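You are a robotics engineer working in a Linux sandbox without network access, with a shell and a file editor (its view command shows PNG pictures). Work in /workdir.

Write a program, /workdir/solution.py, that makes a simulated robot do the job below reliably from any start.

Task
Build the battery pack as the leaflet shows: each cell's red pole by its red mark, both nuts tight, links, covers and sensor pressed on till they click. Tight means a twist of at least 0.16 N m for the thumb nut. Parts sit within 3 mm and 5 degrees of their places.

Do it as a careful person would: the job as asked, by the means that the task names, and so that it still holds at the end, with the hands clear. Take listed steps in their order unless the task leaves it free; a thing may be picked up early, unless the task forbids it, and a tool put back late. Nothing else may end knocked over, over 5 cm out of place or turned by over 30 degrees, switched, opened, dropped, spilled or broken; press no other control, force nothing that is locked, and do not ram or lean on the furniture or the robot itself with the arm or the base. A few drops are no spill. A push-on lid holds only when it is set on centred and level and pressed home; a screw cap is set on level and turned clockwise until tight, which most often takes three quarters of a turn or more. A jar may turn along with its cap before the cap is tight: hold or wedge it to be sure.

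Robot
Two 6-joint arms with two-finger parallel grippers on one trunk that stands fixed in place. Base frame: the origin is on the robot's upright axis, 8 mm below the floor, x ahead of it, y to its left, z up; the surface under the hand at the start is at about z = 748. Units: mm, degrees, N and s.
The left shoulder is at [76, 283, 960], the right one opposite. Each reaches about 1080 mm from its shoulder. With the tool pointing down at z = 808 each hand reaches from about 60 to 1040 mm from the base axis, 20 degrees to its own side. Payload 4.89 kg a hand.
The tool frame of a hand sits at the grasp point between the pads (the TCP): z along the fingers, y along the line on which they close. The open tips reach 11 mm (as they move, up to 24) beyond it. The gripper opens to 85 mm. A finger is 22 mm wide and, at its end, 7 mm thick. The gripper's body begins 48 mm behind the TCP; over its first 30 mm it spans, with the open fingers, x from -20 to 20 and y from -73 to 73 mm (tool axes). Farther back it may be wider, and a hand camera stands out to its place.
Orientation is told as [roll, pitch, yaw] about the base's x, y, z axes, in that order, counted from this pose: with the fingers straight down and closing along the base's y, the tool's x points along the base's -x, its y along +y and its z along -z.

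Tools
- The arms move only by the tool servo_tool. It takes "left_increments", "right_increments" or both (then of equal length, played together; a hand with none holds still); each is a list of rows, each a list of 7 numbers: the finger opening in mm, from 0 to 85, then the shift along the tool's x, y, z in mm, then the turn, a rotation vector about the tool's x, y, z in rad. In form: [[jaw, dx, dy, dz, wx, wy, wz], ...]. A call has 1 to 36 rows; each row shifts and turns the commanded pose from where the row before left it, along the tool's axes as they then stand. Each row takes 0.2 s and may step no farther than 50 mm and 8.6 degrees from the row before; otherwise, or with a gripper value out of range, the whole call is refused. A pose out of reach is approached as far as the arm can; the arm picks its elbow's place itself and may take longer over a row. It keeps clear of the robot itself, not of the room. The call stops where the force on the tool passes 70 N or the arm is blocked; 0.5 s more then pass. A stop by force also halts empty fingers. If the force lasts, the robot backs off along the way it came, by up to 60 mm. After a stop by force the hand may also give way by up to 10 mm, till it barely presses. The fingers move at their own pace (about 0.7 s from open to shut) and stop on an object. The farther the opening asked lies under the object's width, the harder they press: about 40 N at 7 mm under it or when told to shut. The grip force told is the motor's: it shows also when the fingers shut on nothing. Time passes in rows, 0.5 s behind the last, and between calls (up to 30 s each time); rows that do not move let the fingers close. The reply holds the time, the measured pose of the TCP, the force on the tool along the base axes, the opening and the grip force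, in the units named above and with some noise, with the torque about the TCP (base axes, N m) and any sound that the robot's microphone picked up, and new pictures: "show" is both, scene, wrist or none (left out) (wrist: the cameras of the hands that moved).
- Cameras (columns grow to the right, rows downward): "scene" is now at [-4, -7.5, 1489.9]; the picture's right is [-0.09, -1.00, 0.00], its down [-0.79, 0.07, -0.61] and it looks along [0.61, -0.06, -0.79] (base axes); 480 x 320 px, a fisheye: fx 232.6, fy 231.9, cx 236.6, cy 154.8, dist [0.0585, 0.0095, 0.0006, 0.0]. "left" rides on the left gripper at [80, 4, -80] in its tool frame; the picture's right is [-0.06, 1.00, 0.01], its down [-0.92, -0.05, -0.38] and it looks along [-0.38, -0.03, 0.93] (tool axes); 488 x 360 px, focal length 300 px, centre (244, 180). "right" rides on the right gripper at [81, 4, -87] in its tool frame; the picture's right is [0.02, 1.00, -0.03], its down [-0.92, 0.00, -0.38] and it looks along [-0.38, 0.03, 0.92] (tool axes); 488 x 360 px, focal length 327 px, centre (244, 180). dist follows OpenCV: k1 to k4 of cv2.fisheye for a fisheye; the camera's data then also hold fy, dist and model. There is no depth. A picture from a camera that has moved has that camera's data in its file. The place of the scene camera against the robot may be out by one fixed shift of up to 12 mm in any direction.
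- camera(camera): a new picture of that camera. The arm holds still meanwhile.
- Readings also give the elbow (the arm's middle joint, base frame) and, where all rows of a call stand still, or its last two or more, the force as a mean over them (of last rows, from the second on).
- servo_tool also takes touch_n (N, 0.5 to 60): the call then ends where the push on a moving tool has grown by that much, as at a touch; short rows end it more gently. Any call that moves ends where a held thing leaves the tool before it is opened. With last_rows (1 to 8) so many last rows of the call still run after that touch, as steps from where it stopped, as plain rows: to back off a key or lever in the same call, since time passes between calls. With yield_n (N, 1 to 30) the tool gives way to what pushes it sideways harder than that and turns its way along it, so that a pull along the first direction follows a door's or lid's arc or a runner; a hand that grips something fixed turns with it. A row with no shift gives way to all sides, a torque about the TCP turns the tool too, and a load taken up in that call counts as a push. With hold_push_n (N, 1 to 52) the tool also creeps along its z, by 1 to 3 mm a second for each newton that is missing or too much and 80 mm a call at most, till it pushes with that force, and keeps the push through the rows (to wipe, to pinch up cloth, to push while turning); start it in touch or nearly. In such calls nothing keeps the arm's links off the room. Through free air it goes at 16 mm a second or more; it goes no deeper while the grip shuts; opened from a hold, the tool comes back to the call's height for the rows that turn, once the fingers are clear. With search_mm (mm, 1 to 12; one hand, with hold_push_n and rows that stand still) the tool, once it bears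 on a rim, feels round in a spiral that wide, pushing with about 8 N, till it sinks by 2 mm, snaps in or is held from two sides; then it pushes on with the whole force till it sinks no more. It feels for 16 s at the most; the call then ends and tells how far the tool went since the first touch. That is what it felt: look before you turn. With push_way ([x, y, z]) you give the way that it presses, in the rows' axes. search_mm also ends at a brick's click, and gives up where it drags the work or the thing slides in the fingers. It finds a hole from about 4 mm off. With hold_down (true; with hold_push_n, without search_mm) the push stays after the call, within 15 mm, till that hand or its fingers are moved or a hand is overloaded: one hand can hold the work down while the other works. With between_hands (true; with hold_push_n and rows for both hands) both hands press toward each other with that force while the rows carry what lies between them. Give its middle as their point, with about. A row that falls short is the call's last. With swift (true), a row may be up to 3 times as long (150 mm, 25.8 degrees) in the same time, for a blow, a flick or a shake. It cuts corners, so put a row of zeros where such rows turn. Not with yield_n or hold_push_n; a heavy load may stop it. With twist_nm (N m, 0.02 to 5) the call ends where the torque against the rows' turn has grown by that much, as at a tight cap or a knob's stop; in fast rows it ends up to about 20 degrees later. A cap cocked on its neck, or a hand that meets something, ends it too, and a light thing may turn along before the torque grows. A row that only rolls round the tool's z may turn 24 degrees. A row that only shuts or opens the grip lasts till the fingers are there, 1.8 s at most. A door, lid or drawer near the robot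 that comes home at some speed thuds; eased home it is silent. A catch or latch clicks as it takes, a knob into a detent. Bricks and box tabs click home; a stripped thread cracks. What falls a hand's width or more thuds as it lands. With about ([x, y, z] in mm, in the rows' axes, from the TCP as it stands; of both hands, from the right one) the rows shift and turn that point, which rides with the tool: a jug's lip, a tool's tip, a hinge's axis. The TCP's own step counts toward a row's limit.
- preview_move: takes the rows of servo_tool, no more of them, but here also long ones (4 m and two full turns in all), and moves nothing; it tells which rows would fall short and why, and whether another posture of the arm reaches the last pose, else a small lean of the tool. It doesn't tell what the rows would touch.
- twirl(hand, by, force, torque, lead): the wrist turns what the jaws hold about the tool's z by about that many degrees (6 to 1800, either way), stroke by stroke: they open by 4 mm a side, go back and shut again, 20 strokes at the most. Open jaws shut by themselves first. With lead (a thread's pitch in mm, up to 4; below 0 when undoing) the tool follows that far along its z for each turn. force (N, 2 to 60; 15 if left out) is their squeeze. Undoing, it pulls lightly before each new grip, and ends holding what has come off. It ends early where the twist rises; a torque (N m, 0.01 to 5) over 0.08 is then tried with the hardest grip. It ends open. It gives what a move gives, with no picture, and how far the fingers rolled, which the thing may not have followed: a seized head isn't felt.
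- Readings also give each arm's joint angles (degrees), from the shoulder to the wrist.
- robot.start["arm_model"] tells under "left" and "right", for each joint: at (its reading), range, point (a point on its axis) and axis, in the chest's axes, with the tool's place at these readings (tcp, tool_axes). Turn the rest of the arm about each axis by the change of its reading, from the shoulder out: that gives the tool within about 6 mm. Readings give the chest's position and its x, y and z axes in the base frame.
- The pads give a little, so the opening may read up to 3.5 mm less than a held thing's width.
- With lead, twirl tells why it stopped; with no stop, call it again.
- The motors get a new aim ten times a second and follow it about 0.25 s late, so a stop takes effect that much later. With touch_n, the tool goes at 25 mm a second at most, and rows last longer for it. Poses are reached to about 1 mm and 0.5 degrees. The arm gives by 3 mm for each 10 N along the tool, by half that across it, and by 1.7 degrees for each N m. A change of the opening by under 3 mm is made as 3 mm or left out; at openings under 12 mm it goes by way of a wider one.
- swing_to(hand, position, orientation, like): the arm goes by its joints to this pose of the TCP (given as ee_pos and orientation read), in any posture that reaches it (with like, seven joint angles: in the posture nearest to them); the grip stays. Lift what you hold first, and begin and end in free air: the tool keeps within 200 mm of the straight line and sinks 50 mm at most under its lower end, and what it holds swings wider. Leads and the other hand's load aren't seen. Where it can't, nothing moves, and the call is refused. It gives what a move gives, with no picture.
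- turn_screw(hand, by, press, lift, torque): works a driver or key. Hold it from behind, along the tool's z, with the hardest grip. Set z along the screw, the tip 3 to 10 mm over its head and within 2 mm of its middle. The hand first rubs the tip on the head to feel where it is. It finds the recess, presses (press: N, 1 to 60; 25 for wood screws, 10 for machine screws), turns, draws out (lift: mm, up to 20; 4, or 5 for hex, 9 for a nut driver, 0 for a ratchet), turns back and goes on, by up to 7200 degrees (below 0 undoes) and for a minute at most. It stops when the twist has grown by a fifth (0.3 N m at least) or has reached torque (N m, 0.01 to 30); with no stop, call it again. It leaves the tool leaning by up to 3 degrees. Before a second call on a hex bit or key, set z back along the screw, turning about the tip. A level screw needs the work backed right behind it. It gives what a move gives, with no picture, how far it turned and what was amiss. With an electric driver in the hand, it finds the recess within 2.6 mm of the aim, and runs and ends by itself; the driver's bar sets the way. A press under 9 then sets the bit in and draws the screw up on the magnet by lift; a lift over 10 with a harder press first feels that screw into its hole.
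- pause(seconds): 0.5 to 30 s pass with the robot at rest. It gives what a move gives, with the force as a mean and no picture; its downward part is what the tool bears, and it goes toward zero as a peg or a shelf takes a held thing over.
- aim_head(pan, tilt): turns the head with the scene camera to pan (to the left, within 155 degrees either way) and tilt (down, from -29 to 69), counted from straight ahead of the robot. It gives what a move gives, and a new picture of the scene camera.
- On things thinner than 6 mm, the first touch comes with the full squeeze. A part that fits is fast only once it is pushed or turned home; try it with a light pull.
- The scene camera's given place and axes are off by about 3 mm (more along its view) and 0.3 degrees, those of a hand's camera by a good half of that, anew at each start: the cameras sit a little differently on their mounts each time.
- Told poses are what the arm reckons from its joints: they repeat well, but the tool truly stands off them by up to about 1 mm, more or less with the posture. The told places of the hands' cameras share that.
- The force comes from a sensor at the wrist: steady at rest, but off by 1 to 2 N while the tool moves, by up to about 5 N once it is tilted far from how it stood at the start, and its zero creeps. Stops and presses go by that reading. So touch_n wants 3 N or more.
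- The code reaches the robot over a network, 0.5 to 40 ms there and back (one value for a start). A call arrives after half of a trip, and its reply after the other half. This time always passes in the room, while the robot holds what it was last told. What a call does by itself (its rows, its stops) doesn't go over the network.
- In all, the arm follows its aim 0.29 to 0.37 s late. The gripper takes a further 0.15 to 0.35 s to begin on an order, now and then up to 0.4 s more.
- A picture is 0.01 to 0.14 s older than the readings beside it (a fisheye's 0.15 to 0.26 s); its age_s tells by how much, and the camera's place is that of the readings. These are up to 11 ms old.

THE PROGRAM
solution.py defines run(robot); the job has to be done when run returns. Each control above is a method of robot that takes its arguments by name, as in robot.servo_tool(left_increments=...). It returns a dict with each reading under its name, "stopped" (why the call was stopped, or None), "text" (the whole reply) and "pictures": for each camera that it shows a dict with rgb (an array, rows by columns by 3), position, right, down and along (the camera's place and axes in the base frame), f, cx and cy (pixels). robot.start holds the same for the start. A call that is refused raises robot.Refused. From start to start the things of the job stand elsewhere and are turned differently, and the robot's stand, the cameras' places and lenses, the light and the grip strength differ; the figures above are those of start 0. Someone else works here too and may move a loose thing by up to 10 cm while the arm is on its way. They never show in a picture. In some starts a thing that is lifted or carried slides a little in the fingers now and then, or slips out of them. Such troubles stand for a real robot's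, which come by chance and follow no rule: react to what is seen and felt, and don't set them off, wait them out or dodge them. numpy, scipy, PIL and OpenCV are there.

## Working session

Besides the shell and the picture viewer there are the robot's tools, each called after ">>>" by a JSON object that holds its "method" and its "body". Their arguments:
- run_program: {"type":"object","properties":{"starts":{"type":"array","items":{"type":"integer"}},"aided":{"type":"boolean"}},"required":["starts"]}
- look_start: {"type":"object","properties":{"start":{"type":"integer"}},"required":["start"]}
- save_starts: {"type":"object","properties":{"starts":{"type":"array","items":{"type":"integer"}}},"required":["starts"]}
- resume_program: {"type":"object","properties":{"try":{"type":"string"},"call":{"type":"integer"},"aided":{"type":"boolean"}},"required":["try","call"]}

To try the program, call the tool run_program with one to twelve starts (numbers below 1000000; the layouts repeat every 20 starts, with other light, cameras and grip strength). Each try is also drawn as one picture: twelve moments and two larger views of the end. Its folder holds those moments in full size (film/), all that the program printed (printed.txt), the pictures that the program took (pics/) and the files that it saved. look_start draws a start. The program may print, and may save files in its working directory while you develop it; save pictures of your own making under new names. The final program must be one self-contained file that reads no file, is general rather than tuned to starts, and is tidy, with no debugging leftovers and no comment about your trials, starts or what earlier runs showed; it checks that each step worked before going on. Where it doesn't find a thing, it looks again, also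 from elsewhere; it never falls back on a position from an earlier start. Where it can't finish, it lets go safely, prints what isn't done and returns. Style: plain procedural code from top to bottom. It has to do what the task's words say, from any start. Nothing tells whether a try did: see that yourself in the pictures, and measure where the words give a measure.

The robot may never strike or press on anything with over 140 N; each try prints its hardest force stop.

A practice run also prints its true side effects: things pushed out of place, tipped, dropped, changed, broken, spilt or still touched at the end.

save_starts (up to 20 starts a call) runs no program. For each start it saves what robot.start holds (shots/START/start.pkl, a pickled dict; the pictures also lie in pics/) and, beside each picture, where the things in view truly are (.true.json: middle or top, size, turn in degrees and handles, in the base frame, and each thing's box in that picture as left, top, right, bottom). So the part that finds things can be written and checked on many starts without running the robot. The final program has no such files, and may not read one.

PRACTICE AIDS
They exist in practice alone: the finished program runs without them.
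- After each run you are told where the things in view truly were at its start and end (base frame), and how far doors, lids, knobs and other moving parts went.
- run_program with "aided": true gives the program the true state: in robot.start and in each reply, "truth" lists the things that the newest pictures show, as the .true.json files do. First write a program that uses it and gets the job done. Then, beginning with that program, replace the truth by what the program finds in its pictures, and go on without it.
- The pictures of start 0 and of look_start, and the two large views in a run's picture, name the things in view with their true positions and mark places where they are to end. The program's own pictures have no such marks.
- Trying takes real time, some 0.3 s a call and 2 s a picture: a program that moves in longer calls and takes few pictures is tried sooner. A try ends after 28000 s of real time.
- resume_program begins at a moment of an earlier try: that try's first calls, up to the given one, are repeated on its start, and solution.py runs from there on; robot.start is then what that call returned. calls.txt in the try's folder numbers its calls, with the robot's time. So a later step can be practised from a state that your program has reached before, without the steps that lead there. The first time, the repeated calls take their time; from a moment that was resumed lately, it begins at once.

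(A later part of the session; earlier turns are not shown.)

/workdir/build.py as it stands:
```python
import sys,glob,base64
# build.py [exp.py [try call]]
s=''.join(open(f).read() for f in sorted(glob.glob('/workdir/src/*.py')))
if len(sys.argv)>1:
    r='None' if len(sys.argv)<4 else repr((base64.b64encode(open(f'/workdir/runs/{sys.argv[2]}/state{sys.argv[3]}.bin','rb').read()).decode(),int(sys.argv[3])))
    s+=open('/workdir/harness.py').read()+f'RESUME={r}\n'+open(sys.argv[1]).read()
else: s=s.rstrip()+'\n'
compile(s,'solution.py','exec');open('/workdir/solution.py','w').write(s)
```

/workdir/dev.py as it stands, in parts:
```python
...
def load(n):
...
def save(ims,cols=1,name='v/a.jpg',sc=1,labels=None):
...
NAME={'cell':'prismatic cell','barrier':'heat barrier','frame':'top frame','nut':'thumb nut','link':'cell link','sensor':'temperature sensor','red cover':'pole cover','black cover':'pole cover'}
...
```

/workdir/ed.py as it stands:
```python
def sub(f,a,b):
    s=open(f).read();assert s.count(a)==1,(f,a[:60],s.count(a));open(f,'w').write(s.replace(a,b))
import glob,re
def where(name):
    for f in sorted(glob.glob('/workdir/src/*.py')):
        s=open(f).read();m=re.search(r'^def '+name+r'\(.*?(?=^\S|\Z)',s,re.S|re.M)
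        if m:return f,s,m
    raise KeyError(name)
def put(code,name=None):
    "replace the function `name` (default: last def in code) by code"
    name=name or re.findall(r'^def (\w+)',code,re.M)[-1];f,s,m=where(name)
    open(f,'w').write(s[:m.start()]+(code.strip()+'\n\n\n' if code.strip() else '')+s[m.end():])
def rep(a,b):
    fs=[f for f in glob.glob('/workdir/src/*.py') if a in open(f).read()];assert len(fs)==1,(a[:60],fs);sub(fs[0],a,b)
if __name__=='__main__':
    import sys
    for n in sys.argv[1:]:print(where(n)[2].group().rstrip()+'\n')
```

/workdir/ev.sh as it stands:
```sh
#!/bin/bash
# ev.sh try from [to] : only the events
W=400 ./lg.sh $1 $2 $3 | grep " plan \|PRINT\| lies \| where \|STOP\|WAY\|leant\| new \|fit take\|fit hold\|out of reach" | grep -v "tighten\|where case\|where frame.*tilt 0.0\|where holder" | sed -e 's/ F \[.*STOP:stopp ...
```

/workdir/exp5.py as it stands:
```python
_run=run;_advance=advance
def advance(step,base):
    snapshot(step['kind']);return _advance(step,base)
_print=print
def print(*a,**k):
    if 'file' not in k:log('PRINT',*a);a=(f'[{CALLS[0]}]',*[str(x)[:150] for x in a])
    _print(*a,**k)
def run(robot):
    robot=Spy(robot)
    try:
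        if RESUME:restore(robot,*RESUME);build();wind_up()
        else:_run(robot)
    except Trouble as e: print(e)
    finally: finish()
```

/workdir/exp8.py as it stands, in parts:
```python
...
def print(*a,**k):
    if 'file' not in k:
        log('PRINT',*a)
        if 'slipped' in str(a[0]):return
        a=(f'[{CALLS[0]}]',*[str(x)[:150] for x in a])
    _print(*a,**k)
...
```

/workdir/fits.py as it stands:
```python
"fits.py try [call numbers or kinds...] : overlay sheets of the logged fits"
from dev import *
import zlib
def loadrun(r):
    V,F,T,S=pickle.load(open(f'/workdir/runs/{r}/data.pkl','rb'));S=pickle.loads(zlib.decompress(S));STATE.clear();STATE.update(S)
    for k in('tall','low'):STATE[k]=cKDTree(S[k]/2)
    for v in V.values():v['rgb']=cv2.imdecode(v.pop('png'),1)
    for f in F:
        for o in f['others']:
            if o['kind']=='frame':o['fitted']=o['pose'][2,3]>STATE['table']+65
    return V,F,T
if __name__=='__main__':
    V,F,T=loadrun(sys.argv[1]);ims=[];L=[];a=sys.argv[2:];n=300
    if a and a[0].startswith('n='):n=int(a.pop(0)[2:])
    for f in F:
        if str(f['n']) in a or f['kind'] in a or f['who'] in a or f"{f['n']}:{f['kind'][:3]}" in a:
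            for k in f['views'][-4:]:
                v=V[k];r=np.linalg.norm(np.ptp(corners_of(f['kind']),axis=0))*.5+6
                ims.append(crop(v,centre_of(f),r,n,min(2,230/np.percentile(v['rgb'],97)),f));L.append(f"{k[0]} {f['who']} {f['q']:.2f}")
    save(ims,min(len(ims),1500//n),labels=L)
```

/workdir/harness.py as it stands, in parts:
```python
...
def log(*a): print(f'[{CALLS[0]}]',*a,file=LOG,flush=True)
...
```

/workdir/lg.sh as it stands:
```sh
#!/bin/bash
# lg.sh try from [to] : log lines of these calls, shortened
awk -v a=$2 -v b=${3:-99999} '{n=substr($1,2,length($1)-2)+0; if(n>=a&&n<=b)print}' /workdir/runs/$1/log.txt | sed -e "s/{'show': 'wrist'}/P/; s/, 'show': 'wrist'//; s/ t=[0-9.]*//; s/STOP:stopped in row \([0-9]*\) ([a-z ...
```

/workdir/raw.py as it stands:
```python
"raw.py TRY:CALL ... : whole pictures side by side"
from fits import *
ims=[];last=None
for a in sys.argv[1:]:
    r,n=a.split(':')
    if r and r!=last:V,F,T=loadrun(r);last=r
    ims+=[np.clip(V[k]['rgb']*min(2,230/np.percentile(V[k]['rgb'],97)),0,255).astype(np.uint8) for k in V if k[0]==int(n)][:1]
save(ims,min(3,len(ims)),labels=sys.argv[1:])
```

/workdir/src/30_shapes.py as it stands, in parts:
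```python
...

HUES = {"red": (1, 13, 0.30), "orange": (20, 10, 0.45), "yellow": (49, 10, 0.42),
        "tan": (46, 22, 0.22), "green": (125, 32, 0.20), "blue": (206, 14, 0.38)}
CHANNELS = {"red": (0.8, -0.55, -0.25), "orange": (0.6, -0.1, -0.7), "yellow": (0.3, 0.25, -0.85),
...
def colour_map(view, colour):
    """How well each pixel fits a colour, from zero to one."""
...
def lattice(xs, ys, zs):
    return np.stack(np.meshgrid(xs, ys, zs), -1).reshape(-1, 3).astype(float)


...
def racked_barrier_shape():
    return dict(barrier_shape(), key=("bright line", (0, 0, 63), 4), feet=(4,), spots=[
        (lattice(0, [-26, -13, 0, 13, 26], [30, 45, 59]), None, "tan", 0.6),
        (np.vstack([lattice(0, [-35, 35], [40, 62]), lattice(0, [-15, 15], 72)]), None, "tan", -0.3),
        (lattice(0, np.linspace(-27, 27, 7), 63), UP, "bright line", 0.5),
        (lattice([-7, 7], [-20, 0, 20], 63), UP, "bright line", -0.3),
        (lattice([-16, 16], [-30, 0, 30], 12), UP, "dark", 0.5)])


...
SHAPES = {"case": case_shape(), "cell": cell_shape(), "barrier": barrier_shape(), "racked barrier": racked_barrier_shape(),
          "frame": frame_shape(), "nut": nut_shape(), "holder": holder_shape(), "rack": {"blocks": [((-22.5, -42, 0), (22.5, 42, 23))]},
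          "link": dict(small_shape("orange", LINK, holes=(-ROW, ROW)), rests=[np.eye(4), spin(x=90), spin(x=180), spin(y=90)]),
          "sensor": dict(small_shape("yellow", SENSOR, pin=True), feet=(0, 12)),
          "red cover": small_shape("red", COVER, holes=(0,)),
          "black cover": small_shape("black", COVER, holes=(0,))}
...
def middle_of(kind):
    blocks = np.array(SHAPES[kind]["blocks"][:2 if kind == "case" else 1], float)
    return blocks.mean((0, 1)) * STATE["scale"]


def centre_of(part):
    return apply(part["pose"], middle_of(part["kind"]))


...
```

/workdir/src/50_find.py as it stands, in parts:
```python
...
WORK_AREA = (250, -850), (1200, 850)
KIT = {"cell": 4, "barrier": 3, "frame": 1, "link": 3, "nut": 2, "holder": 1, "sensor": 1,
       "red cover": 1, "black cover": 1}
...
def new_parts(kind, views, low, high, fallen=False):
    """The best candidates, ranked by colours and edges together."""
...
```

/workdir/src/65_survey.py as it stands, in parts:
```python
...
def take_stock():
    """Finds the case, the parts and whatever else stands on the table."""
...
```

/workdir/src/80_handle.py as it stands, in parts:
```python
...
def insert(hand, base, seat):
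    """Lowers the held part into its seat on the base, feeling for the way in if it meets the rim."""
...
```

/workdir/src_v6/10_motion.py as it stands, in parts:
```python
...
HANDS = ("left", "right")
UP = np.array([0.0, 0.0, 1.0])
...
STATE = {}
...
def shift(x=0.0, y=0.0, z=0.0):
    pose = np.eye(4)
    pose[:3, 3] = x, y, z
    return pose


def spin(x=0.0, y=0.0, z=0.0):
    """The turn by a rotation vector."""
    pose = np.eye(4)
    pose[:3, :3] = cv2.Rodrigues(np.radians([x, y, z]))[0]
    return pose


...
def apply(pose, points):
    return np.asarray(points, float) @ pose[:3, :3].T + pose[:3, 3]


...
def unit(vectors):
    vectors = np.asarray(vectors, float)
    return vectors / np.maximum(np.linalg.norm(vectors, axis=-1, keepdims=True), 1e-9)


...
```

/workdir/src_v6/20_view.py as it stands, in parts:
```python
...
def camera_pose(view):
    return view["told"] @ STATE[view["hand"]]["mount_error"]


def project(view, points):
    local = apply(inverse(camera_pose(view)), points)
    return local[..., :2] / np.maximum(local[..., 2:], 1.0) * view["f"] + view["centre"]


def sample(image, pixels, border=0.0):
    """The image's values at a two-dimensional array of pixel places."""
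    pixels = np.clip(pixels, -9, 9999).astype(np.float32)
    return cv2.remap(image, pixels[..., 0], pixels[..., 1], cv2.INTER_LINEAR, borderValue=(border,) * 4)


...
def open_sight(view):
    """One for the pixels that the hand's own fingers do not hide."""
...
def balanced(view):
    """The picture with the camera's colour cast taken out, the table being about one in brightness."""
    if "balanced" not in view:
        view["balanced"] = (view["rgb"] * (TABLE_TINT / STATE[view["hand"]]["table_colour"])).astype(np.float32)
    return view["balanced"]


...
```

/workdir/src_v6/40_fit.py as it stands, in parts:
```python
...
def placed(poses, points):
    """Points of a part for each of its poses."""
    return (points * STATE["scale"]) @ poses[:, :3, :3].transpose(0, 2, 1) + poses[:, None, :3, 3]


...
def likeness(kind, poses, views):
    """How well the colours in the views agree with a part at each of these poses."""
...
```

View /workdir/v/a.jpg

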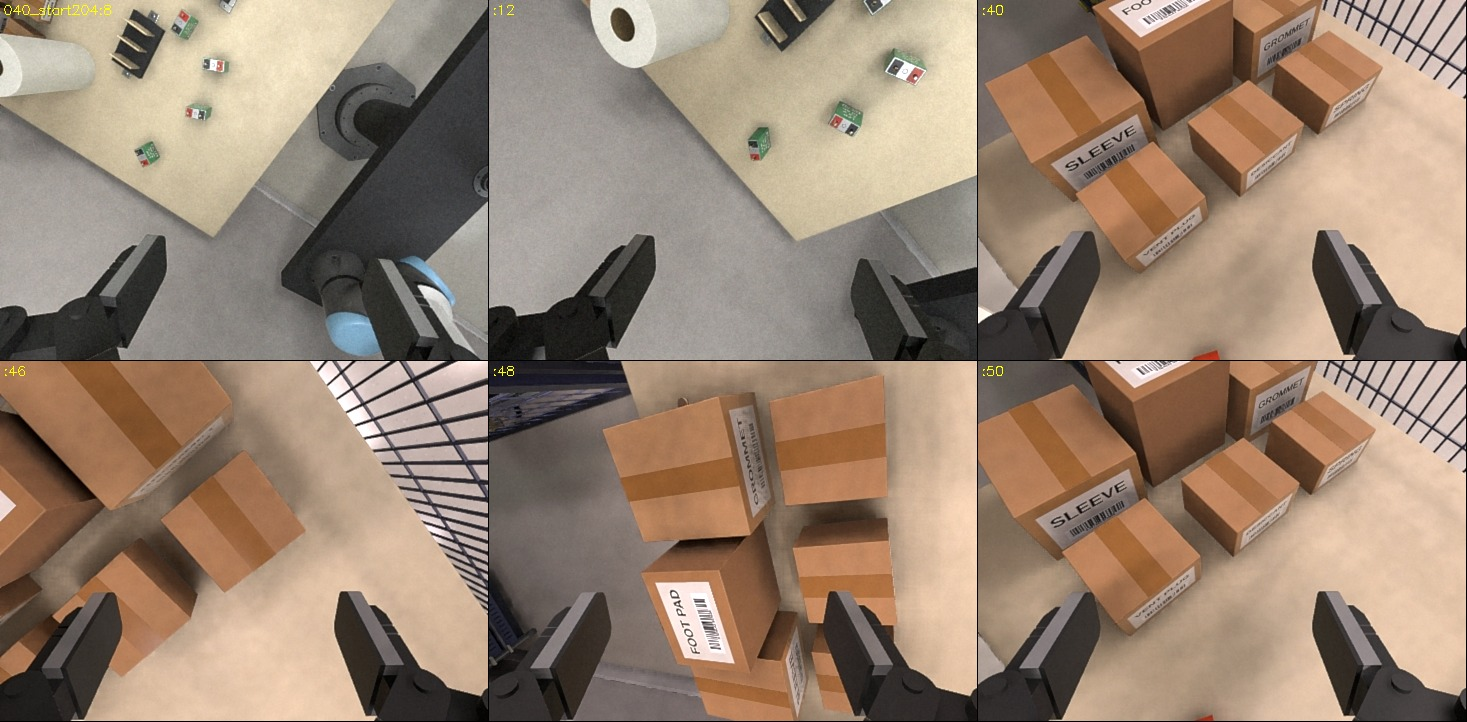

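```bash
cd /workdir && export OMP_NUM_THREADS=1 OPENBLAS_NUM_THREADS=1 && cat t18.py | head -20; cat > t28.py <<'EOF'
"per-run: the spot terms of the racked barrier at the true places in the survey, and table colours"
from fits import *
import glob,os
from multiprocessing import Pool
def job(r):
    try:V,F,T=loadrun(r)
    except Exception as e:return None
    n0=min([f['n'] for f in F]+[99]);cv2.setNumThreads(1)
    if n0>30:return None
    views=[v for (n,h),v in V.items() if 1<n<=n0];B={}
    for n,ts in T:
        if n<=n0:
            for t in ts:
                if 'barrier' in t['name']:B[tuple(t['centre'])]=t
    if not B:return None
    P=np.array([shift(*t['centre'])@spin(z=t['yaw'])@shift(*-middle_of('barrier')) for t in B.values()])
    sp=SHAPES['racked barrier']['spots'];o=[]
    for s in sp:
        SHAPES['racked barrier']['spots']=[s];o.append(likeness('racked barrier',P,views).mean()/s[3])
    SHAPES['racked barrier']['spots']=sp
    hs=[]
    for v in views:
        px=project(v,placed(P,sp[0][0]));ok=sample(open_sight(v),px)>.9;hs+=list(sample(balanced(v),px)[ok])
    h=cv2.cvtColor(np.array([hs],np.float32),cv2.COLOR_RGB2HSV)[0]
    tc=[STATE[x]['table_colour'] for x in HANDS]
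    return r[:3]+r[9:],np.round(o,2),np.median(h,0).round(2),[list((c/c.mean()).round(2)) for c in tc]
if __name__=='__main__':
    R=sorted(os.path.basename(os.path.dirname(p)) for p in glob.glob('runs/0[2-4]*/data.pkl'))
    O=[o for o in Pool(2).map(job,R,1) if o]
    for o in sorted(O,key=lambda o:o[1][0])[:14]+sorted(O,key=lambda o:o[1][0])[-3:]:print(o[0],o[1],o[2],np.array(o[3]).ravel())
    print(len(O))
EOF
time python t28.py
```

```text
"take_stock on the logged surveys of runs"
import dev
from fits import *
import fits
from multiprocessing import Pool
def job(r):
    cv2.setNumThreads(1);t=time.time()
    if r.isdigit():V,T=load2(int(r));vs=[v for v in V if v['tag']=='survey']
    else:V,F,T=loadrun(r);vs=[V[k] for k in F[0]['views']];T=sum((x[1] for x in T if x[0]<=F[0]['n']),[])
    for h in HANDS:STATE[h]['mount_error']=np.eye(4)
    STATE.update(scale=1.,table=745.);dev.survey=lambda o=0:vs;STATE['tall']=STATE['low']=cKDTree(np.zeros((0,3)));o=[];orig=dev.__dict__.setdefault('np0',dev.new_parts)
    def np_(kind,*a):
        R=orig(kind,*a);n=KIT[kind];o.append(f"{kind[:3]} {R[n-1]['score']:.1f}/{R[n]['score'] if len(R)>n else 0:.1f}" if len(R)>=n else kind+' MISSING');return R
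    dev.new_parts=np_;take_stock()
    print(r,round(time.time()-t),'WRONG',[(p['kind'],int(d)) for p in STATE['parts'][1:] if p['kind'] in NAME and (d:=min(np.linalg.norm((centre_of(p)-t['centre'])[:2]) for t in T if t['name']==NAME[p['kind']]))>7],*o,flush=True)
Pool(2).map(job,sys.argv[1:])
040204 [ 0.32 -0.17  0.86  0.02  1.05] [55.    0.17  0.76] [1.1  1.02 0.88 1.15 0.99 0.85]
03323 [ 0.64 -0.33  1.03 -0.22  1.17] [53.28  0.21  0.57] [1.17 1.02 0.82 1.11 1.02 0.87]
035122 [ 0.7  -0.2   1.13 -0.25  1.08] [42.5   0.22  0.8 ] [1.08 1.09 0.83 1.1  1.1  0.8 ]
03332 [ 0.79 -0.5   1.09 -0.5   1.32] [42.52  0.2   0.66] [1.1  1.05 0.85 1.11 1.02 0.87]
037121 [ 0.84 -0.48  1.08 -0.37  1.28] [41.4   0.22  0.65] [1.06 1.03 0.91 1.12 1.03 0.85]
03012 [ 0.85 -0.56  1.17 -0.53  1.33] [48.32  0.22  0.82] [1.03 1.07 0.9  1.06 1.02 0.93]
03234 [ 0.85 -0.68  1.1  -0.44  1.31] [37.59  0.22  0.66] [1.05 1.02 0.92 1.08 1.02 0.9 ]
038148 [ 0.93 -0.64  1.14 -0.62  1.36] [51.89  0.23  0.58] [1.16 0.96 0.88 1.12 1.   0.88]
0274 [ 0.99 -0.67  1.25 -0.6   1.43] [40.17  0.24  0.74] [1.06 1.04 0.9  1.08 1.04 0.89]
0314 [ 1.01 -0.68  1.28 -0.63  1.44] [41.41  0.23  0.79] [1.06 1.04 0.9  1.08 1.04 0.89]
03231 [ 1.01 -0.77  1.44 -0.69  1.38] [51.07  0.24  0.75] [1.02 1.07 0.91 1.08 1.   0.92]
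0264 [ 1.02 -0.68  1.26 -0.61  1.44] [39.8   0.24  0.74] [1.06 1.04 0.9  1.08 1.04 0.89]
0311 [ 1.02 -0.66  1.43 -0.58  1.3 ] [51.47  0.24  0.83] [1.06 1.01 0.92 1.12 1.02 0.86]
03239 [ 1.03 -0.68  1.48 -0.62  1.27] [41.56  0.25  1.05] [1.07 1.07 0.86 1.04 1.05 0.91]
034103 [ 1.79 -1.25  1.89 -1.35  1.68] [47.34  0.33  0.8 ] [1.1  0.98 0.92 1.03 1.08 0.88]
034113 [ 1.79 -1.21  1.83 -1.45  1.75] [49.17  0.3   0.91] [0.98 1.02 1.   1.08 1.03 0.89]
02214 [ 1.85 -1.25  1.91 -1.54  1.95] [47.62  0.31  0.83] [1.05 1.07 0.88 1.13 1.   0.87]
81
real	0m46.930s
user	1m14.988s
sys	0m5.323s
```

```bash
cd /workdir && export OMP_NUM_THREADS=1 OPENBLAS_NUM_THREADS=1 && cat > t29.py <<'EOF'
"colours of the parts and of the fingers in all runs (raw medians)"
from fits import *
import glob,os
from multiprocessing import Pool
def job(r):
    try:V,F,T=loadrun(r)
    except Exception as e:return None
    n0=min([f['n'] for f in F]+[99]);cv2.setNumThreads(1)
    if n0>30:return None
    C={}
    for f in F:
        if f['q']>.65 and f['who'] in('where','lies','take') and f['kind'] not in('case','holder'):
            sp=SHAPES[f['kind']]['spots'][2 if f['kind']=='frame' else 0][0]
            for k in f['views']:
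                v=V[k];px=project(v,placed(f['pose'][None],sp));ok=sample(open_sight(v),px)>.9
                C.setdefault((f['kind'],k[1]),[]).extend(sample(v['rgb'],px)[ok])
    C={k:np.median(np.array(c,float),0) for k,c in C.items() if len(c)>5}
    for h in HANDS:
        vs=[v for (n,hh),v in V.items() if 1<n<=n0 and hh==h];m=np.median([v['rgb'] for v in vs],0).astype(np.float32);v=vs[0]
        px=project(v,apply(v['tool'],np.vstack([lattice([-6,0,6],s*42.5,[-15,-8,0,5]) for s in(-1,1)])))[None]
        C['finger',h]=sample(cv2.blur(m,(5,5)),px)[0].mean(0);C['table',h]=STATE[h]['table_colour']
    return r,C
if __name__=='__main__':
    R=sorted(os.path.basename(os.path.dirname(p)) for p in glob.glob('runs/0[1-4]*/data.pkl'))
    O={o[0].split('start')[1]:o[1] for o in Pool(2).map(job,R,1) if o};pickle.dump(O,open('t29.pkl','wb'))
EOF
python t29.py; cat > t30.py <<'EOF'
import pickle,numpy as np,cv2
np.set_printoptions(precision=2,suppress=True,linewidth=200)
O=pickle.load(open('t29.pkl','rb'));print(len(O))
for ref,tint in(('table',(1.04,1.04,.92)),('finger',(1,1,1))):
  print(ref)
  for k in('table','finger','frame','barrier','cell','link','nut','sensor','red cover','black cover'):
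    a=np.array([C[k,h]/C[ref,h]*tint*C[ref,h].mean()/C['table',h].mean() for C in O.values() for h in('left','right') if (k,h) in C],np.float32)
    h=cv2.cvtColor(a[None],cv2.COLOR_RGB2HSV)[0];h[:,0]=(h[:,0]+60)%360-60;l=np.log(a/a[:,1:2])[:,::2]
    print('%12s'%k,len(a),'hue',np.percentile(h[:,0],[0,5,50,95,100]).round(),'sat',np.percentile(h[:,1],[0,5,50,95,100]),'val',np.percentile(h[:,2],[0,50,100]),'sd log',l.std(0).round(3))
EOF
python t30.py
```

```text
66
table
       table 132 hue [60. 60. 60. 60. 60.] sat [0.12 0.12 0.12 0.12 0.12] val [1.04 1.04 1.04] sd log [0. 0.]
      finger 132 hue [-54.  34.  65. 146. 248.] sat [0.01 0.02 0.07 0.12 0.16] val [0.17 0.24 0.33] sd log [0.02 0.04]
       frame 86 hue [-40.   5.  38. 112. 224.] sat [0.02 0.04 0.08 0.28 0.32] val [0.72 1.01 1.48] sd log [0.07 0.04]
     barrier 65 hue [31. 38. 45. 54. 58.] sat [0.23 0.24 0.32 0.41 0.47] val [0.37 0.62 1.34] sd log [0.04 0.07]
        cell 64 hue [ 99. 104. 118. 132. 143.] sat [0.22 0.23 0.32 0.43 0.5 ] val [0.42 0.6  0.78] sd log [0.09 0.07]
        link 71 hue [12. 13. 24. 30. 32.] sat [0.53 0.62 0.76 0.87 0.94] val [0.56 1.   1.71] sd log [0.1  0.36]
         nut 58 hue [192. 197. 205. 213. 218.] sat [0.54 0.59 0.68 0.75 0.77] val [0.46 0.81 1.3 ] sd log [0.15 0.09]
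      sensor 74 hue [42. 43. 49. 54. 56.] sat [0.59 0.62 0.72 0.86 0.91] val [0.4  0.74 1.15] sd log [0.04 0.29]
   red cover 51 hue [-16. -10.   1.  12.  13.] sat [0.57 0.64 0.72 0.83 0.88] val [0.56 0.81 1.25] sd log [0.16 0.3 ]
 black cover 52 hue [ 28.  42. 164. 243. 285.] sat [0.02 0.03 0.05 0.1  0.12] val [0.18 0.27 0.42] sd log [0.03 0.05]
finger
       table 132 hue [-36.   9.  56. 153. 273.] sat [0.01 0.01 0.06 0.13 0.16] val [1.   1.03 1.07] sd log [0.02 0.04]
      finger 132 hue [0. 0. 0. 0. 0.] sat [0. 0. 0. 0. 0.] val [0.16 0.24 0.32] sd log [0. 0.]
       frame 86 hue [-60. -31.  11. 232. 289.] sat [0.01 0.02 0.05 0.2  0.27] val [0.68 1.   1.48] sd log [0.07 0.03]
     barrier 65 hue [27. 31. 42. 50. 55.] sat [0.11 0.19 0.25 0.36 0.43] val [0.36 0.61 1.36] sd log [0.04 0.07]
        cell 64 hue [112. 116. 129. 145. 147.] sat [0.16 0.22 0.29 0.41 0.51] val [0.42 0.59 0.76] sd log [0.09 0.07]
        link 71 hue [10. 12. 23. 29. 31.] sat [0.51 0.6  0.74 0.87 0.94] val [0.56 0.98 1.64] sd log [0.09 0.36]
         nut 58 hue [196. 200. 208. 214. 217.] sat [0.58 0.6  0.7  0.77 0.79] val [0.5  0.83 1.32] sd log [0.15 0.08]
      sensor 74 hue [40. 42. 48. 52. 56.] sat [0.56 0.61 0.7  0.85 0.91] val [0.39 0.73 1.14] sd log [0.04 0.3 ]
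   red cover 51 hue [-17. -11.  -1.  11.  13.] sat [0.56 0.63 0.72 0.83 0.88] val [0.56 0.78 1.19] sd log [0.16 0.3 ]
 black cover 52 hue [-60.  12. 222. 260. 284.] sat [0.01 0.01 0.07 0.11 0.12] val [0.17 0.28 0.42] sd log [0.03 0.03]
```

```bash
cd /workdir && export OMP_NUM_THREADS=1 OPENBLAS_NUM_THREADS=1 && cat > t31.py <<'EOF'
"barrier colours: survey, standing close, flat close; table spread"
from fits import *
import glob,os
from multiprocessing import Pool
def hsv(v):return cv2.cvtColor(cv2.GaussianBlur(balanced(v),(0,0),.6),cv2.COLOR_RGB2HSV)
def job(r):
    V,F,T=loadrun(r);n0=min([f['n'] for f in F]+[99]);cv2.setNumThreads(1)
    if n0>30:return None
    C={};pts=lattice(0,[-20,-7,7,20],[32,42,52]);B={}
    for n,ts in T:
        for t in ts:
            if n<=n0 and 'barrier' in t['name']:B[tuple(t['centre'])]=t
    P=np.array([shift(*t['centre'])@spin(z=t['yaw'])@shift(*-middle_of('barrier')) for t in B.values()])
    for (n,h),v in V.items():
        if 1<n<=n0 and h=='left':
            for p in P:
                if abs(unit(camera_pose(v)[:3,3]-p[:3,3])@p[:3,0])>.25:
                    px=project(v,placed(p[None],pts));ok=sample(open_sight(v),px)>.9;C.setdefault('survey',[]).extend(sample(hsv(v),px)[ok])
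    for f in F:
        if f['q']>.55 and f['who'] in('where','lies','take') and f['kind']=='barrier' and f['pose'][0,3]<940:
            for k in f['views']:
                if k[1]!='left':continue
                v=V[k];px=project(v,placed(f['pose'][None],pts));ok=sample(open_sight(v),px)>.9;flat=abs(f['pose'][2,0])>.9
                C.setdefault('flat' if flat else 'stand',[]).extend(sample(hsv(v),px)[ok])
                if flat:
                    px=project(v,placed(f['pose'][None],lattice(0,[-50,50],[-20,30,80])));ok=sample(open_sight(v),px)>.9;C.setdefault('table',[]).extend(sample(hsv(v),px)[ok])
    return r[:3]+r[9:],{k:np.median(c,0).round(2) for k,c in C.items() if len(c)}
R=sorted(os.path.basename(os.path.dirname(p)) for p in glob.glob('runs/03[678]*/data.pkl')+glob.glob('runs/040*/data.pkl'))
for o in Pool(2).map(job,R,1):
    if o and('flat' in o[1] or '204' in o[0]):print(o[0],*[f"{k} {v[0]:.0f} {v[1]:.2f} {v[2]:.2f} |" for k,v in sorted(o[1].items())])
EOF
python t31.py; python - <<'EOF'
from fits import *
V,F,T=loadrun('040_start204');ims=[]
for k in((8,'left'),(9,'left'),(20,'right')):
    v=V[k];ims+=[np.clip(balanced(v)*200,0,255).astype(np.uint8)]
for k in((8,'left'),(9,'left'),(20,'right')):ims+=[(colour_map(V[k],'tan')[...,None]*255*np.ones(3)).astype(np.uint8)]
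save(ims,3)
EOF
```

```text
037121 flat 41 0.23 0.88 | stand 41 0.26 0.63 | survey 40 0.26 0.51 | table 64 0.13 0.88 |
037131 flat 45 0.31 1.00 | stand 44 0.34 0.75 | survey 44 0.35 0.57 | table 63 0.15 0.74 |
038143 flat 44 0.25 1.23 | stand 43 0.29 0.63 | survey 43 0.28 0.59 | table 59 0.15 0.86 |
038152 flat 50 0.28 0.90 | stand 49 0.29 0.86 | survey 49 0.28 0.69 | table 55 0.15 0.79 |
038155 flat 48 0.28 0.54 | stand 48 0.30 0.78 | table 57 0.13 0.82 |
038159 flat 49 0.28 0.91 | stand 47 0.31 0.71 | survey 48 0.30 0.60 | table 65 0.24 1.03 |
040204 survey 52 0.19 0.64 |
040207 flat 51 0.32 1.14 | stand 51 0.34 0.84 | survey 51 0.34 0.72 | table 58 0.13 0.88 |
040213 flat 53 0.33 0.90 | stand 52 0.36 0.71 | survey 52 0.35 0.58 | table 56 0.13 0.85 |
040216 flat 52 0.29 0.83 | stand 49 0.35 0.50 | survey 51 0.32 0.51 | table 60 0.13 0.98 |
040219 flat 45 0.27 1.21 | stand 44 0.30 0.87 | survey 44 0.29 0.79 | table 60 0.14 1.10 |
```

View /workdir/v/a.jpg

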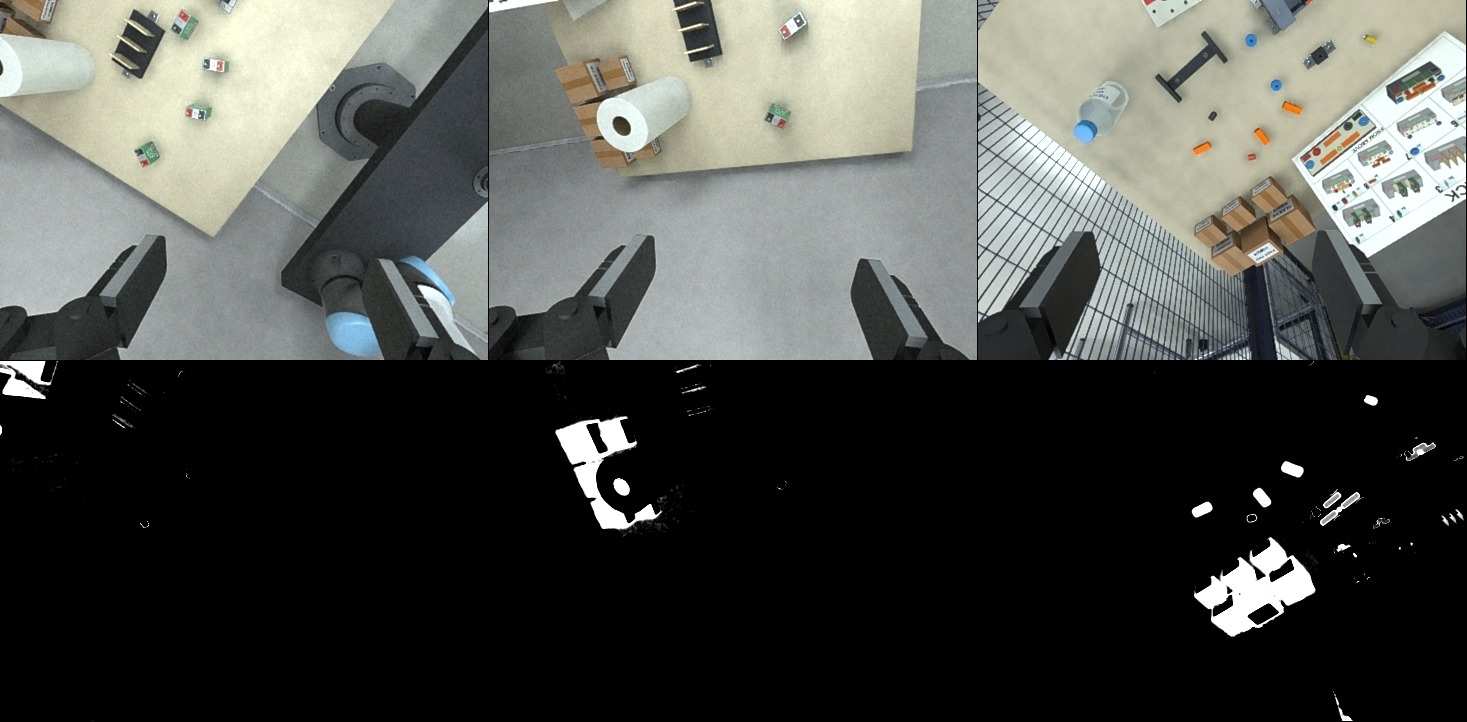

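```bash
cd /workdir && export OMP_NUM_THREADS=1 OPENBLAS_NUM_THREADS=1 && cat > t32.py <<'EOF'
"keeps the surveys of all runs in one small file each"
from fits import *
import glob,os
os.makedirs('surveys',exist_ok=True)
for p in sorted(glob.glob('runs/0[2-9]*/data.pkl'))[::-1]:
    r=p.split('/')[1];s=r.split('start')[1]
    if os.path.exists(f'surveys/{s}.pkl'):continue
    V,F,T,S=pickle.load(open(p,'rb'))
    if not F or F[0]['n']>30 or not T:continue
    n0=F[0]['n'];pickle.dump(({k:V[k] for k in F[0]['views']},sum((x[1] for x in T if x[0]<=n0),[]),S),open(f'surveys/{s}.pkl','wb'))
EOF
python t32.py; ls surveys | wc -l
cat > sv.py <<'EOF'
from fits import *
import dev,glob,os
from multiprocessing import Pool
ALL=sorted((os.path.basename(p)[:-4] for p in glob.glob('surveys/*.pkl')),key=int)
def loadsv(s):
    cv2.setNumThreads(1);V,T,S=pickle.load(open(f'surveys/{s}.pkl','rb'));S=pickle.loads(zlib.decompress(S));STATE.clear();STATE.update(S)
    for k in('tall','low'):STATE[k]=cKDTree(S[k]/2)
    for v in V.values():v['rgb']=cv2.imdecode(v.pop('png'),1)
    return list(V.values()),T
def miss(p,T):return min([np.linalg.norm((centre_of(p)-t['centre'])[:2]) for t in T if t['name']==NAME[p['kind']]]+[999])
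EOF
cat > t33.py <<'EOF'
from sv import *
def model(i):
    face=lattice(0,[-26,-13,0,13,26],[30,45,59]);out=np.vstack([lattice(0,[-35,35],[40,62]),lattice(0,[-15,15],72)]);top=lattice(0,np.linspace(-27,27,7),63);bes=lattice([-7,7],[-20,0,20],63);rack=lattice([-16,16],[-30,0,30],12)
    w=[(.6,-.3,.5,-.3,.5),(.3,-.3,.7,-.4,.7),(.3,-.3,.7,-.4,.7)][i]
    SHAPES['racked barrier'].update(silhouette=i<2,spots=[(face,None,'tan',w[0]),(out,None,'tan',w[1]),(top,UP,'bright line',w[2]),(bes,UP,'bright line',w[3]),(rack,UP,'dark',w[4])])
def job(s):
    vs,T=loadsv(s);STATE['parts']=[STATE['case']];STATE['tall']=cKDTree(np.zeros((0,3)));o=[];HUES['tan']=(46,22,.2)
    for i in range(3):
        model(i);R=new_parts('barrier',vs,*WORK_AREA);g=sorted([p['score'] for p in R if miss(p,T)<6]+[0]*3)[-3];b=max([p['score'] for p in R if miss(p,T)>=6]+[0]);o+=[g,b,g-b,max(miss(p,T) for p in R[:3])]
    return o
S=['204','23','122','32','121','12','34','148','4','31','1','39','8','103','113','155']
for s,o in zip(S,Pool(2).map(job,S,1)):print(s,np.round(o,2))
EOF
time python t33.py
```

```text
66
204 [  0.     1.55  -1.55 586.91   1.88   1.35   0.53   3.72   1.78   0.95   0.83   3.67]
23 [1.94 1.38 0.56 0.83 1.99 1.17 0.83 0.84 1.7  1.08 0.62 1.07]
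122 [1.95 1.29 0.66 0.36 2.05 1.1  0.95 0.33 1.9  1.2  0.71 0.36]
32 [2.05 1.47 0.58 1.16 2.15 1.16 0.99 1.12 1.86 1.24 0.61 1.12]
121 [2.   1.54 0.47 1.89 2.12 1.41 0.71 1.9  1.82 1.05 0.78 1.94]
12 [2.11 1.38 0.74 0.89 2.2  1.29 0.91 0.92 1.9  1.34 0.55 0.92]
34 [2.14 1.52 0.63 3.29 2.28 1.38 0.9  3.26 2.   1.34 0.66 3.23]
148 [1.92 1.28 0.64 1.75 1.99 1.1  0.89 1.76 1.69 0.95 0.74 1.57]
4 [2.05 1.52 0.53 1.6  2.15 1.55 0.59 1.6  1.83 1.28 0.55 1.59]
31 [2.24 1.48 0.76 0.75 2.37 1.38 0.98 0.71 2.03 1.22 0.81 0.72]
1 [2.07 1.5  0.58 2.4  2.16 1.3  0.86 2.41 1.87 1.05 0.82 2.49]
39 [2.2  1.53 0.67 0.68 2.32 1.39 0.93 0.66 2.01 1.33 0.68 0.66]
8 [1.99 1.3  0.7  0.88 2.03 1.13 0.89 0.87 1.65 1.07 0.58 0.89]
103 [2.38 1.42 0.96 2.03 2.36 1.18 1.18 2.03 1.82 1.01 0.81 2.04]
113 [2.32 1.76 0.57 1.17 2.3  1.59 0.71 1.14 1.81 1.13 0.68 1.2 ]
155 [2.17 1.59 0.58 1.41 2.27 1.46 0.82 1.41 1.93 1.11 0.82 1.42]
real	3m14.481s
user	6m22.350s
sys	0m0.747s
```

```bash
cd /workdir && export OMP_NUM_THREADS=1 OPENBLAS_NUM_THREADS=1 && cat > /tmp/e.py <<'EOF'
import sys;sys.path.insert(0,'/workdir')
from ed import *
rep('''{"red": (1, 13, 0.30), "orange": (20, 10, 0.45), "yellow": (49, 10, 0.42),
        "tan": (46, 22, 0.22), "green": (125, 32, 0.20), "blue": (206, 14, 0.38)}''','''{"red": (358, 18, 0.30), "orange": (22, 14, 0.45), "yellow": (49, 12, 0.42),
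        "tan": (46, 22, 0.20), "green": (122, 35, 0.19), "blue": (205, 19, 0.38)}''')
rep('[30, 45, 59]), None, "tan", 0.6)','[30, 45, 59]), None, "tan", 0.3)')
rep('UP, "bright line", 0.5)','UP, "bright line", 0.8)')
rep('UP, "bright line", -0.3)','UP, "bright line", -0.5)')
rep('[-30, 0, 30], 12), UP, "dark", 0.5)','[-30, 0, 30], 12), UP, "dark", 0.8)')
EOF
python /tmp/e.py; python build.py exp5.py; head -12 dev.py; cat > t18.py <<'EOF'
"take_stock on the kept surveys"
from sv import *
def job(s):
    vs,T=loadsv(s);t=time.time()
    for h in HANDS:STATE[h]['mount_error']=np.eye(4)
    STATE.update(scale=1.,table=745.);dev.survey=lambda o=0:vs;STATE['tall']=STATE['low']=cKDTree(np.zeros((0,3)));o=[];orig=dev.__dict__.setdefault('np0',dev.new_parts)
    def np_(kind,*a):
        R=orig(kind,*a);n=KIT[kind];o.append(f"{kind[:3]} {R[n-1]['score']:.2f} {R[n]['score'] if len(R)>n else 0:.2f}" if len(R)>=n else kind[:3]+' 0 0');return R
    dev.new_parts=np_;take_stock()
    print(s,*o,'WRONG',[(p['kind'],int(d)) for p in STATE['parts'][1:] if p['kind'] in NAME and (d:=miss(p,T))>7],flush=True)
Pool(2).map(job,sys.argv[1:] or ALL[::-1],1)
EOF
nohup python t18.py > t18.out 2>&1 &
./ev.sh 040_start213 335 425 | cut -c1-150
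```

```text
import glob,pickle,sys,time,warnings
for _f in sorted(glob.glob('/workdir/src/*.py')): exec(compile(open(_f).read(),_f,'exec'))
np.set_printoptions(precision=2,suppress=True,linewidth=200)
def load(n):
    V,T,S=pickle.load(open(glob.glob(f'/workdir/runs/01[12]_start{n}/survey.pkl')[0],'rb'))
    STATE.clear()
    for h in HANDS:
        STATE[h]={'arm':arm_dimensions(S,h),'jaw':85,'mount_error':np.eye(4)}
        STATE[h]['table_colour']=table_colour([v for v in V if v['hand']==h])
    STATE['table']=float(np.median([t['foot_top_z'][0] for t in T if t['name']!='heat barrier']))
    STATE['scale']=1.
    return V,T,S
[339] lies nut 0.92 lead 0.33 at [ 795.38 -315.21 735.07] z axis [0. 0. 1.]
[339] plan nut right lean 0 fuss 0 cost 0 frame [ 683.41 -110.78 820.89]
[342] fit take nut 0.86 at [ 795.4 -315.26 735.07] yaw 32.6 tilt 0.0
[348] PRINT DROP nut [110. 19. 135.]
[348] PRINT nut: it has slipped out of the fingers
[355] new nut
[359] new nut [647 122 743]0.54
[362] lies nut 0.16 lead 0.10 at [674.25 84.32 746.59] z axis [-0.93 -0.36 0. ]
[364] lies nut 0.31 lead 0.14 at [663.35 74.71 741.25] z axis [-0.12 -0.99 0. ]
[385] new nut
[385] PRINT nut: it is not to be seen
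[387] lies nut 0.22 lead 0.12 at [729.68 -97.14 745.39] z axis [-0.91 -0.42 0. ]
[389] lies nut 0.00 lead 0.05 at [ 750.99 -128.23 738.02] z axis [0. 0. 1.]
[394] new nut
[398] new nut [663 137 758]0.55 [699 174 737]0.51 [740 75 757]0.40
[401] lies nut 0.07 lead 0.04 at [629.22 148.58 759.42] z axis [ 1. 0.07 -0.05]
[403] lies nut 0.05 lead 0.05 at [676.02 209.97 749.65] z axis [0.99 0.16 0. ]
[423] new nut
[423] PRINT nut: it is not to be seen
[423] PRINT FAILED nut
```

```bash
cd /workdir && export OMP_NUM_THREADS=1 OPENBLAS_NUM_THREADS=1 && cat > tr.py <<'EOF'
"tr.py TRY from to name... : how the true places changed"
import pickle,sys
T=pickle.load(open(f'/workdir/runs/{sys.argv[1]}/data.pkl','rb'))[2];seen=[]
for n,ts in T:
    for t in ts:
        if int(sys.argv[2])<=n<=int(sys.argv[3]) and any(k in t['name'] for k in sys.argv[4:]) and not any(u['name']==t['name'] and sum(abs(a-b) for a,b in zip(u['centre'],t['centre']))<4 for u in seen):seen.append(t);print(n,t['name'],t['centre'],t.get('yaw'),t.get('tilt'))
EOF
python tr.py 040_start213 349 700 nut cover; ./ev.sh 040_start213 600 660 | cut -c1-150; ./ev.sh 040_start216 560 600 | cut -c1-150;python tr.py 040_start216 560 700 sensor;  python fits.py 040_start216 n=370 575 573
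```

```text
349 thumb nut [688.0, 48.0, 828.0] 171.0 0
349 thumb nut [720.0, -288.0, 745.0] -86.0 47
349 pole cover [747.0, -313.0, 743.0] -88.0 90
351 pole cover [682.0, -411.0, 743.0] -105.0 90
583 pole cover [682.0, -411.0, 773.0] 156.0 90
584 pole cover [560.0, -293.0, 772.0] 101.0 90
585 pole cover [559.0, -293.0, 748.0] 24.0 90
586 pole cover [560.0, -293.0, 743.0] 25.0 90
587 pole cover [559.0, -289.0, 743.0] 94.0 88
596 pole cover [559.0, -289.0, 772.0] 93.0 89
597 pole cover [668.0, -79.0, 866.0] -179.0 2
598 pole cover [668.0, -79.0, 846.0] -179.0 2
599 pole cover [668.0, -79.0, 832.0] -179.0 2
648 pole cover [747.0, -312.0, 773.0] -88.0 90
649 pole cover [559.0, -173.0, 772.0] -45.0 90
650 pole cover [559.0, -173.0, 749.0] -45.0 90
651 pole cover [559.0, -173.0, 743.0] -45.0 90
663 pole cover [660.0, -5.0, 865.0] -2.0 13
664 pole cover [669.0, 11.0, 865.0] 5.0 3
665 pole cover [613.0, 139.0, 743.0] -163.0 88
666 pole cover [631.0, 145.0, 743.0] -162.0 90
687 pole cover [631.0, 145.0, 772.0] -161.0 90
688 pole cover [671.0, 16.0, 866.0] 169.0 1
690 pole cover [671.0, 16.0, 846.0] 169.0 1
691 pole cover [671.0, 16.0, 832.0] 168.0 1
[605] lies black cover 0.96 lead 0.32 at [ 757.99 -312.38 742.95] z axis [-1. -0.02 -0. ]
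[605] plan black cover left lean 51 fuss 0 cost 96 frame [671.45 16.16 820.93]
[609] fit take black cover 0.99 at [ 757.58 -311.99 742.94] yaw 91.1 tilt 90.0
[611] PRINT black cover: the fingers met something on their way to it
[615] where black cover 0.95 at [ 758.07 -312.18 742.72] yaw 91.7 tilt 90.0
[615] plan black cover left lean 45 fuss 0 cost 155 frame [671.42 15.93 820.39]
[619] fit take black cover 0.87 at [ 757.66 -312.42 742.66] yaw 91.7 tilt 90.0
[621] PRINT black cover: the fingers met something on their way to it
[624] where black cover 0.90 at [ 758.26 -312.23 742.85] yaw 91.8 tilt 90.0
[624] plan black cover left lean 51 fuss 0 cost 235 frame [671.28 15.67 820.45]
[628] fit take black cover 0.99 at [ 757.6 -312.18 742.83] yaw 91.8 tilt 90.0
[630] PRINT black cover: the fingers met something on their way to it
[635] where black cover 0.94 at [ 758.13 -312. 742.91] yaw 91.9 tilt 90.0
[635] plan black cover left lean 45 fuss 0 cost 290 frame [671.15 15.84 820.22]
[639] fit take black cover 0.88 at [ 757.44 -312.59 742.81] yaw 91.9 tilt 90.0
[641] PRINT black cover: the fingers met something on their way to it
[644] where black cover 0.95 at [ 758.2 -312.15 742.82] yaw 91.8 tilt 90.0
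[644] plan black cover right lean 0 fuss 0 cost 357 table [ 567.04 -165.46 742.11]
[645] fit take black cover 0.96 at [ 758.07 -312.03 742.82] yaw 91.8 tilt 90.0
[649] fit hold black cover 0.97 at [ 566.8 -166.02 772.13]
[655] where black cover 0.96 at [ 566.66 -165.83 742.73] yaw 135.0 tilt 90.1
[655] plan black cover right lean 51 fuss 0 cost 48 frame [671.51 15.87 820.13]
[659] fit take black cover 0.99 at [ 566.39 -166.02 742.73] yaw 135.0 tilt 90.1
[563] lies sensor 0.00 lead 0.25 at [ 666.46 -135.03 751.77] z axis [0.97 0.24 0. ]
[568] new sensor [ 681 -249 754]2.79
[570] lies sensor 0.84 lead 0.25 at [ 674.39 -258.84 752.82] z axis [ 0.57 0.82 -0. ]
[570] plan sensor left lean 34 fuss 0 cost 157 holder [764.79 17.11 758.54]
[574] fit take sensor 0.89 at [ 674.4 -258.75 752.82] yaw -34.7 tilt 90.0
[576] PRINT sensor: the fingers met something on their way to it
[580] where sensor 0.85 at [ 674.41 -258.87 752.61] yaw -34.8 tilt 90.0
[580] plan sensor right lean 45 fuss 0 cost 208 holder [765.05 17.31 758.85]
[583] fit take sensor 0.98 at [ 674.37 -259.04 752.61] yaw -34.8 tilt 90.0
[585] PRINT sensor: the fingers met something on their way to it
[588] where sensor 0.83 at [ 674.33 -258.8 752.67] yaw -35.3 tilt 90.0
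[588] plan sensor left lean 34 fuss 0 cost 291 holder [764.98 17.11 758.53]
[592] fit take sensor 0.87 at [ 674.49 -258.74 752.66] yaw -35.3 tilt 90.0
[594] PRINT sensor: the fingers met something on their way to it
[598] where sensor 0.87 at [ 674.22 -258.79 752.63] yaw -34.3 tilt 90.0
[598] plan sensor right lean 45 fuss 0 cost 346 holder [765.11 17.22 758.82]
560 temperature sensor [679.0, -252.0, 753.0] -34.0 90
673 temperature sensor [674.0, -250.0, 753.0] -34.0 90
```

```bash
cd /workdir && export OMP_NUM_THREADS=1 OPENBLAS_NUM_THREADS=1 && python raw.py 040_start216:569 :570 :574 :583 040_start213:605 :609; W=200 ./lg.sh 040_start216 574 586 | grep TOUCH;  ./ev.sh 040_start216 600 670 | grep " plan " | cut -c1-80
```

```text
[575] carry>take l 10 {'touch_n': 4} [694.6,-231.2,788.5] F [-0.4,-1.0,3.5] T [0.28,-0.15,0.07] w 27.2 0.1 TOUCH 6
[584] carry>take r 10 {'touch_n': 4} [696.6,-226.3,786.4] F [1.1,0.4,-0.3] T [-0.21,0.28,-0.03] w 28.1 0.1 TOUCH 5
[605] plan sensor left lean 34 fuss 0 cost 427 holder [764.86 17.39 758.45]
[615] plan sensor right lean 45 fuss 0 cost 479 holder [765.12 17.36 758.92]
[622] plan sensor right lean 10 fuss 10 cost 544 table [508.26 -30.64 753.01]
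[628] plan sensor right lean 47 fuss 37 cost 301 table [500. -34.06 753.01]
[635] plan sensor right lean 10 fuss 10 cost 598 table [500. -34.06 753.01]
[642] plan sensor right lean 54 fuss 39 cost 393 table [500. -34.06 753.01]
[648] plan sensor right lean 53 fuss 39 cost 483 table [500. -34.06 753.01]
[653] plan sensor left lean 34 fuss 0 cost 652 holder [764.94 17.25 758.52]
[663] plan sensor right lean 45 fuss 0 cost 702 holder [765.2 17.35 759.03]
[670] plan red cover right lean 30 fuss 30 cost 223 table [500. -32.25 755.07]
```

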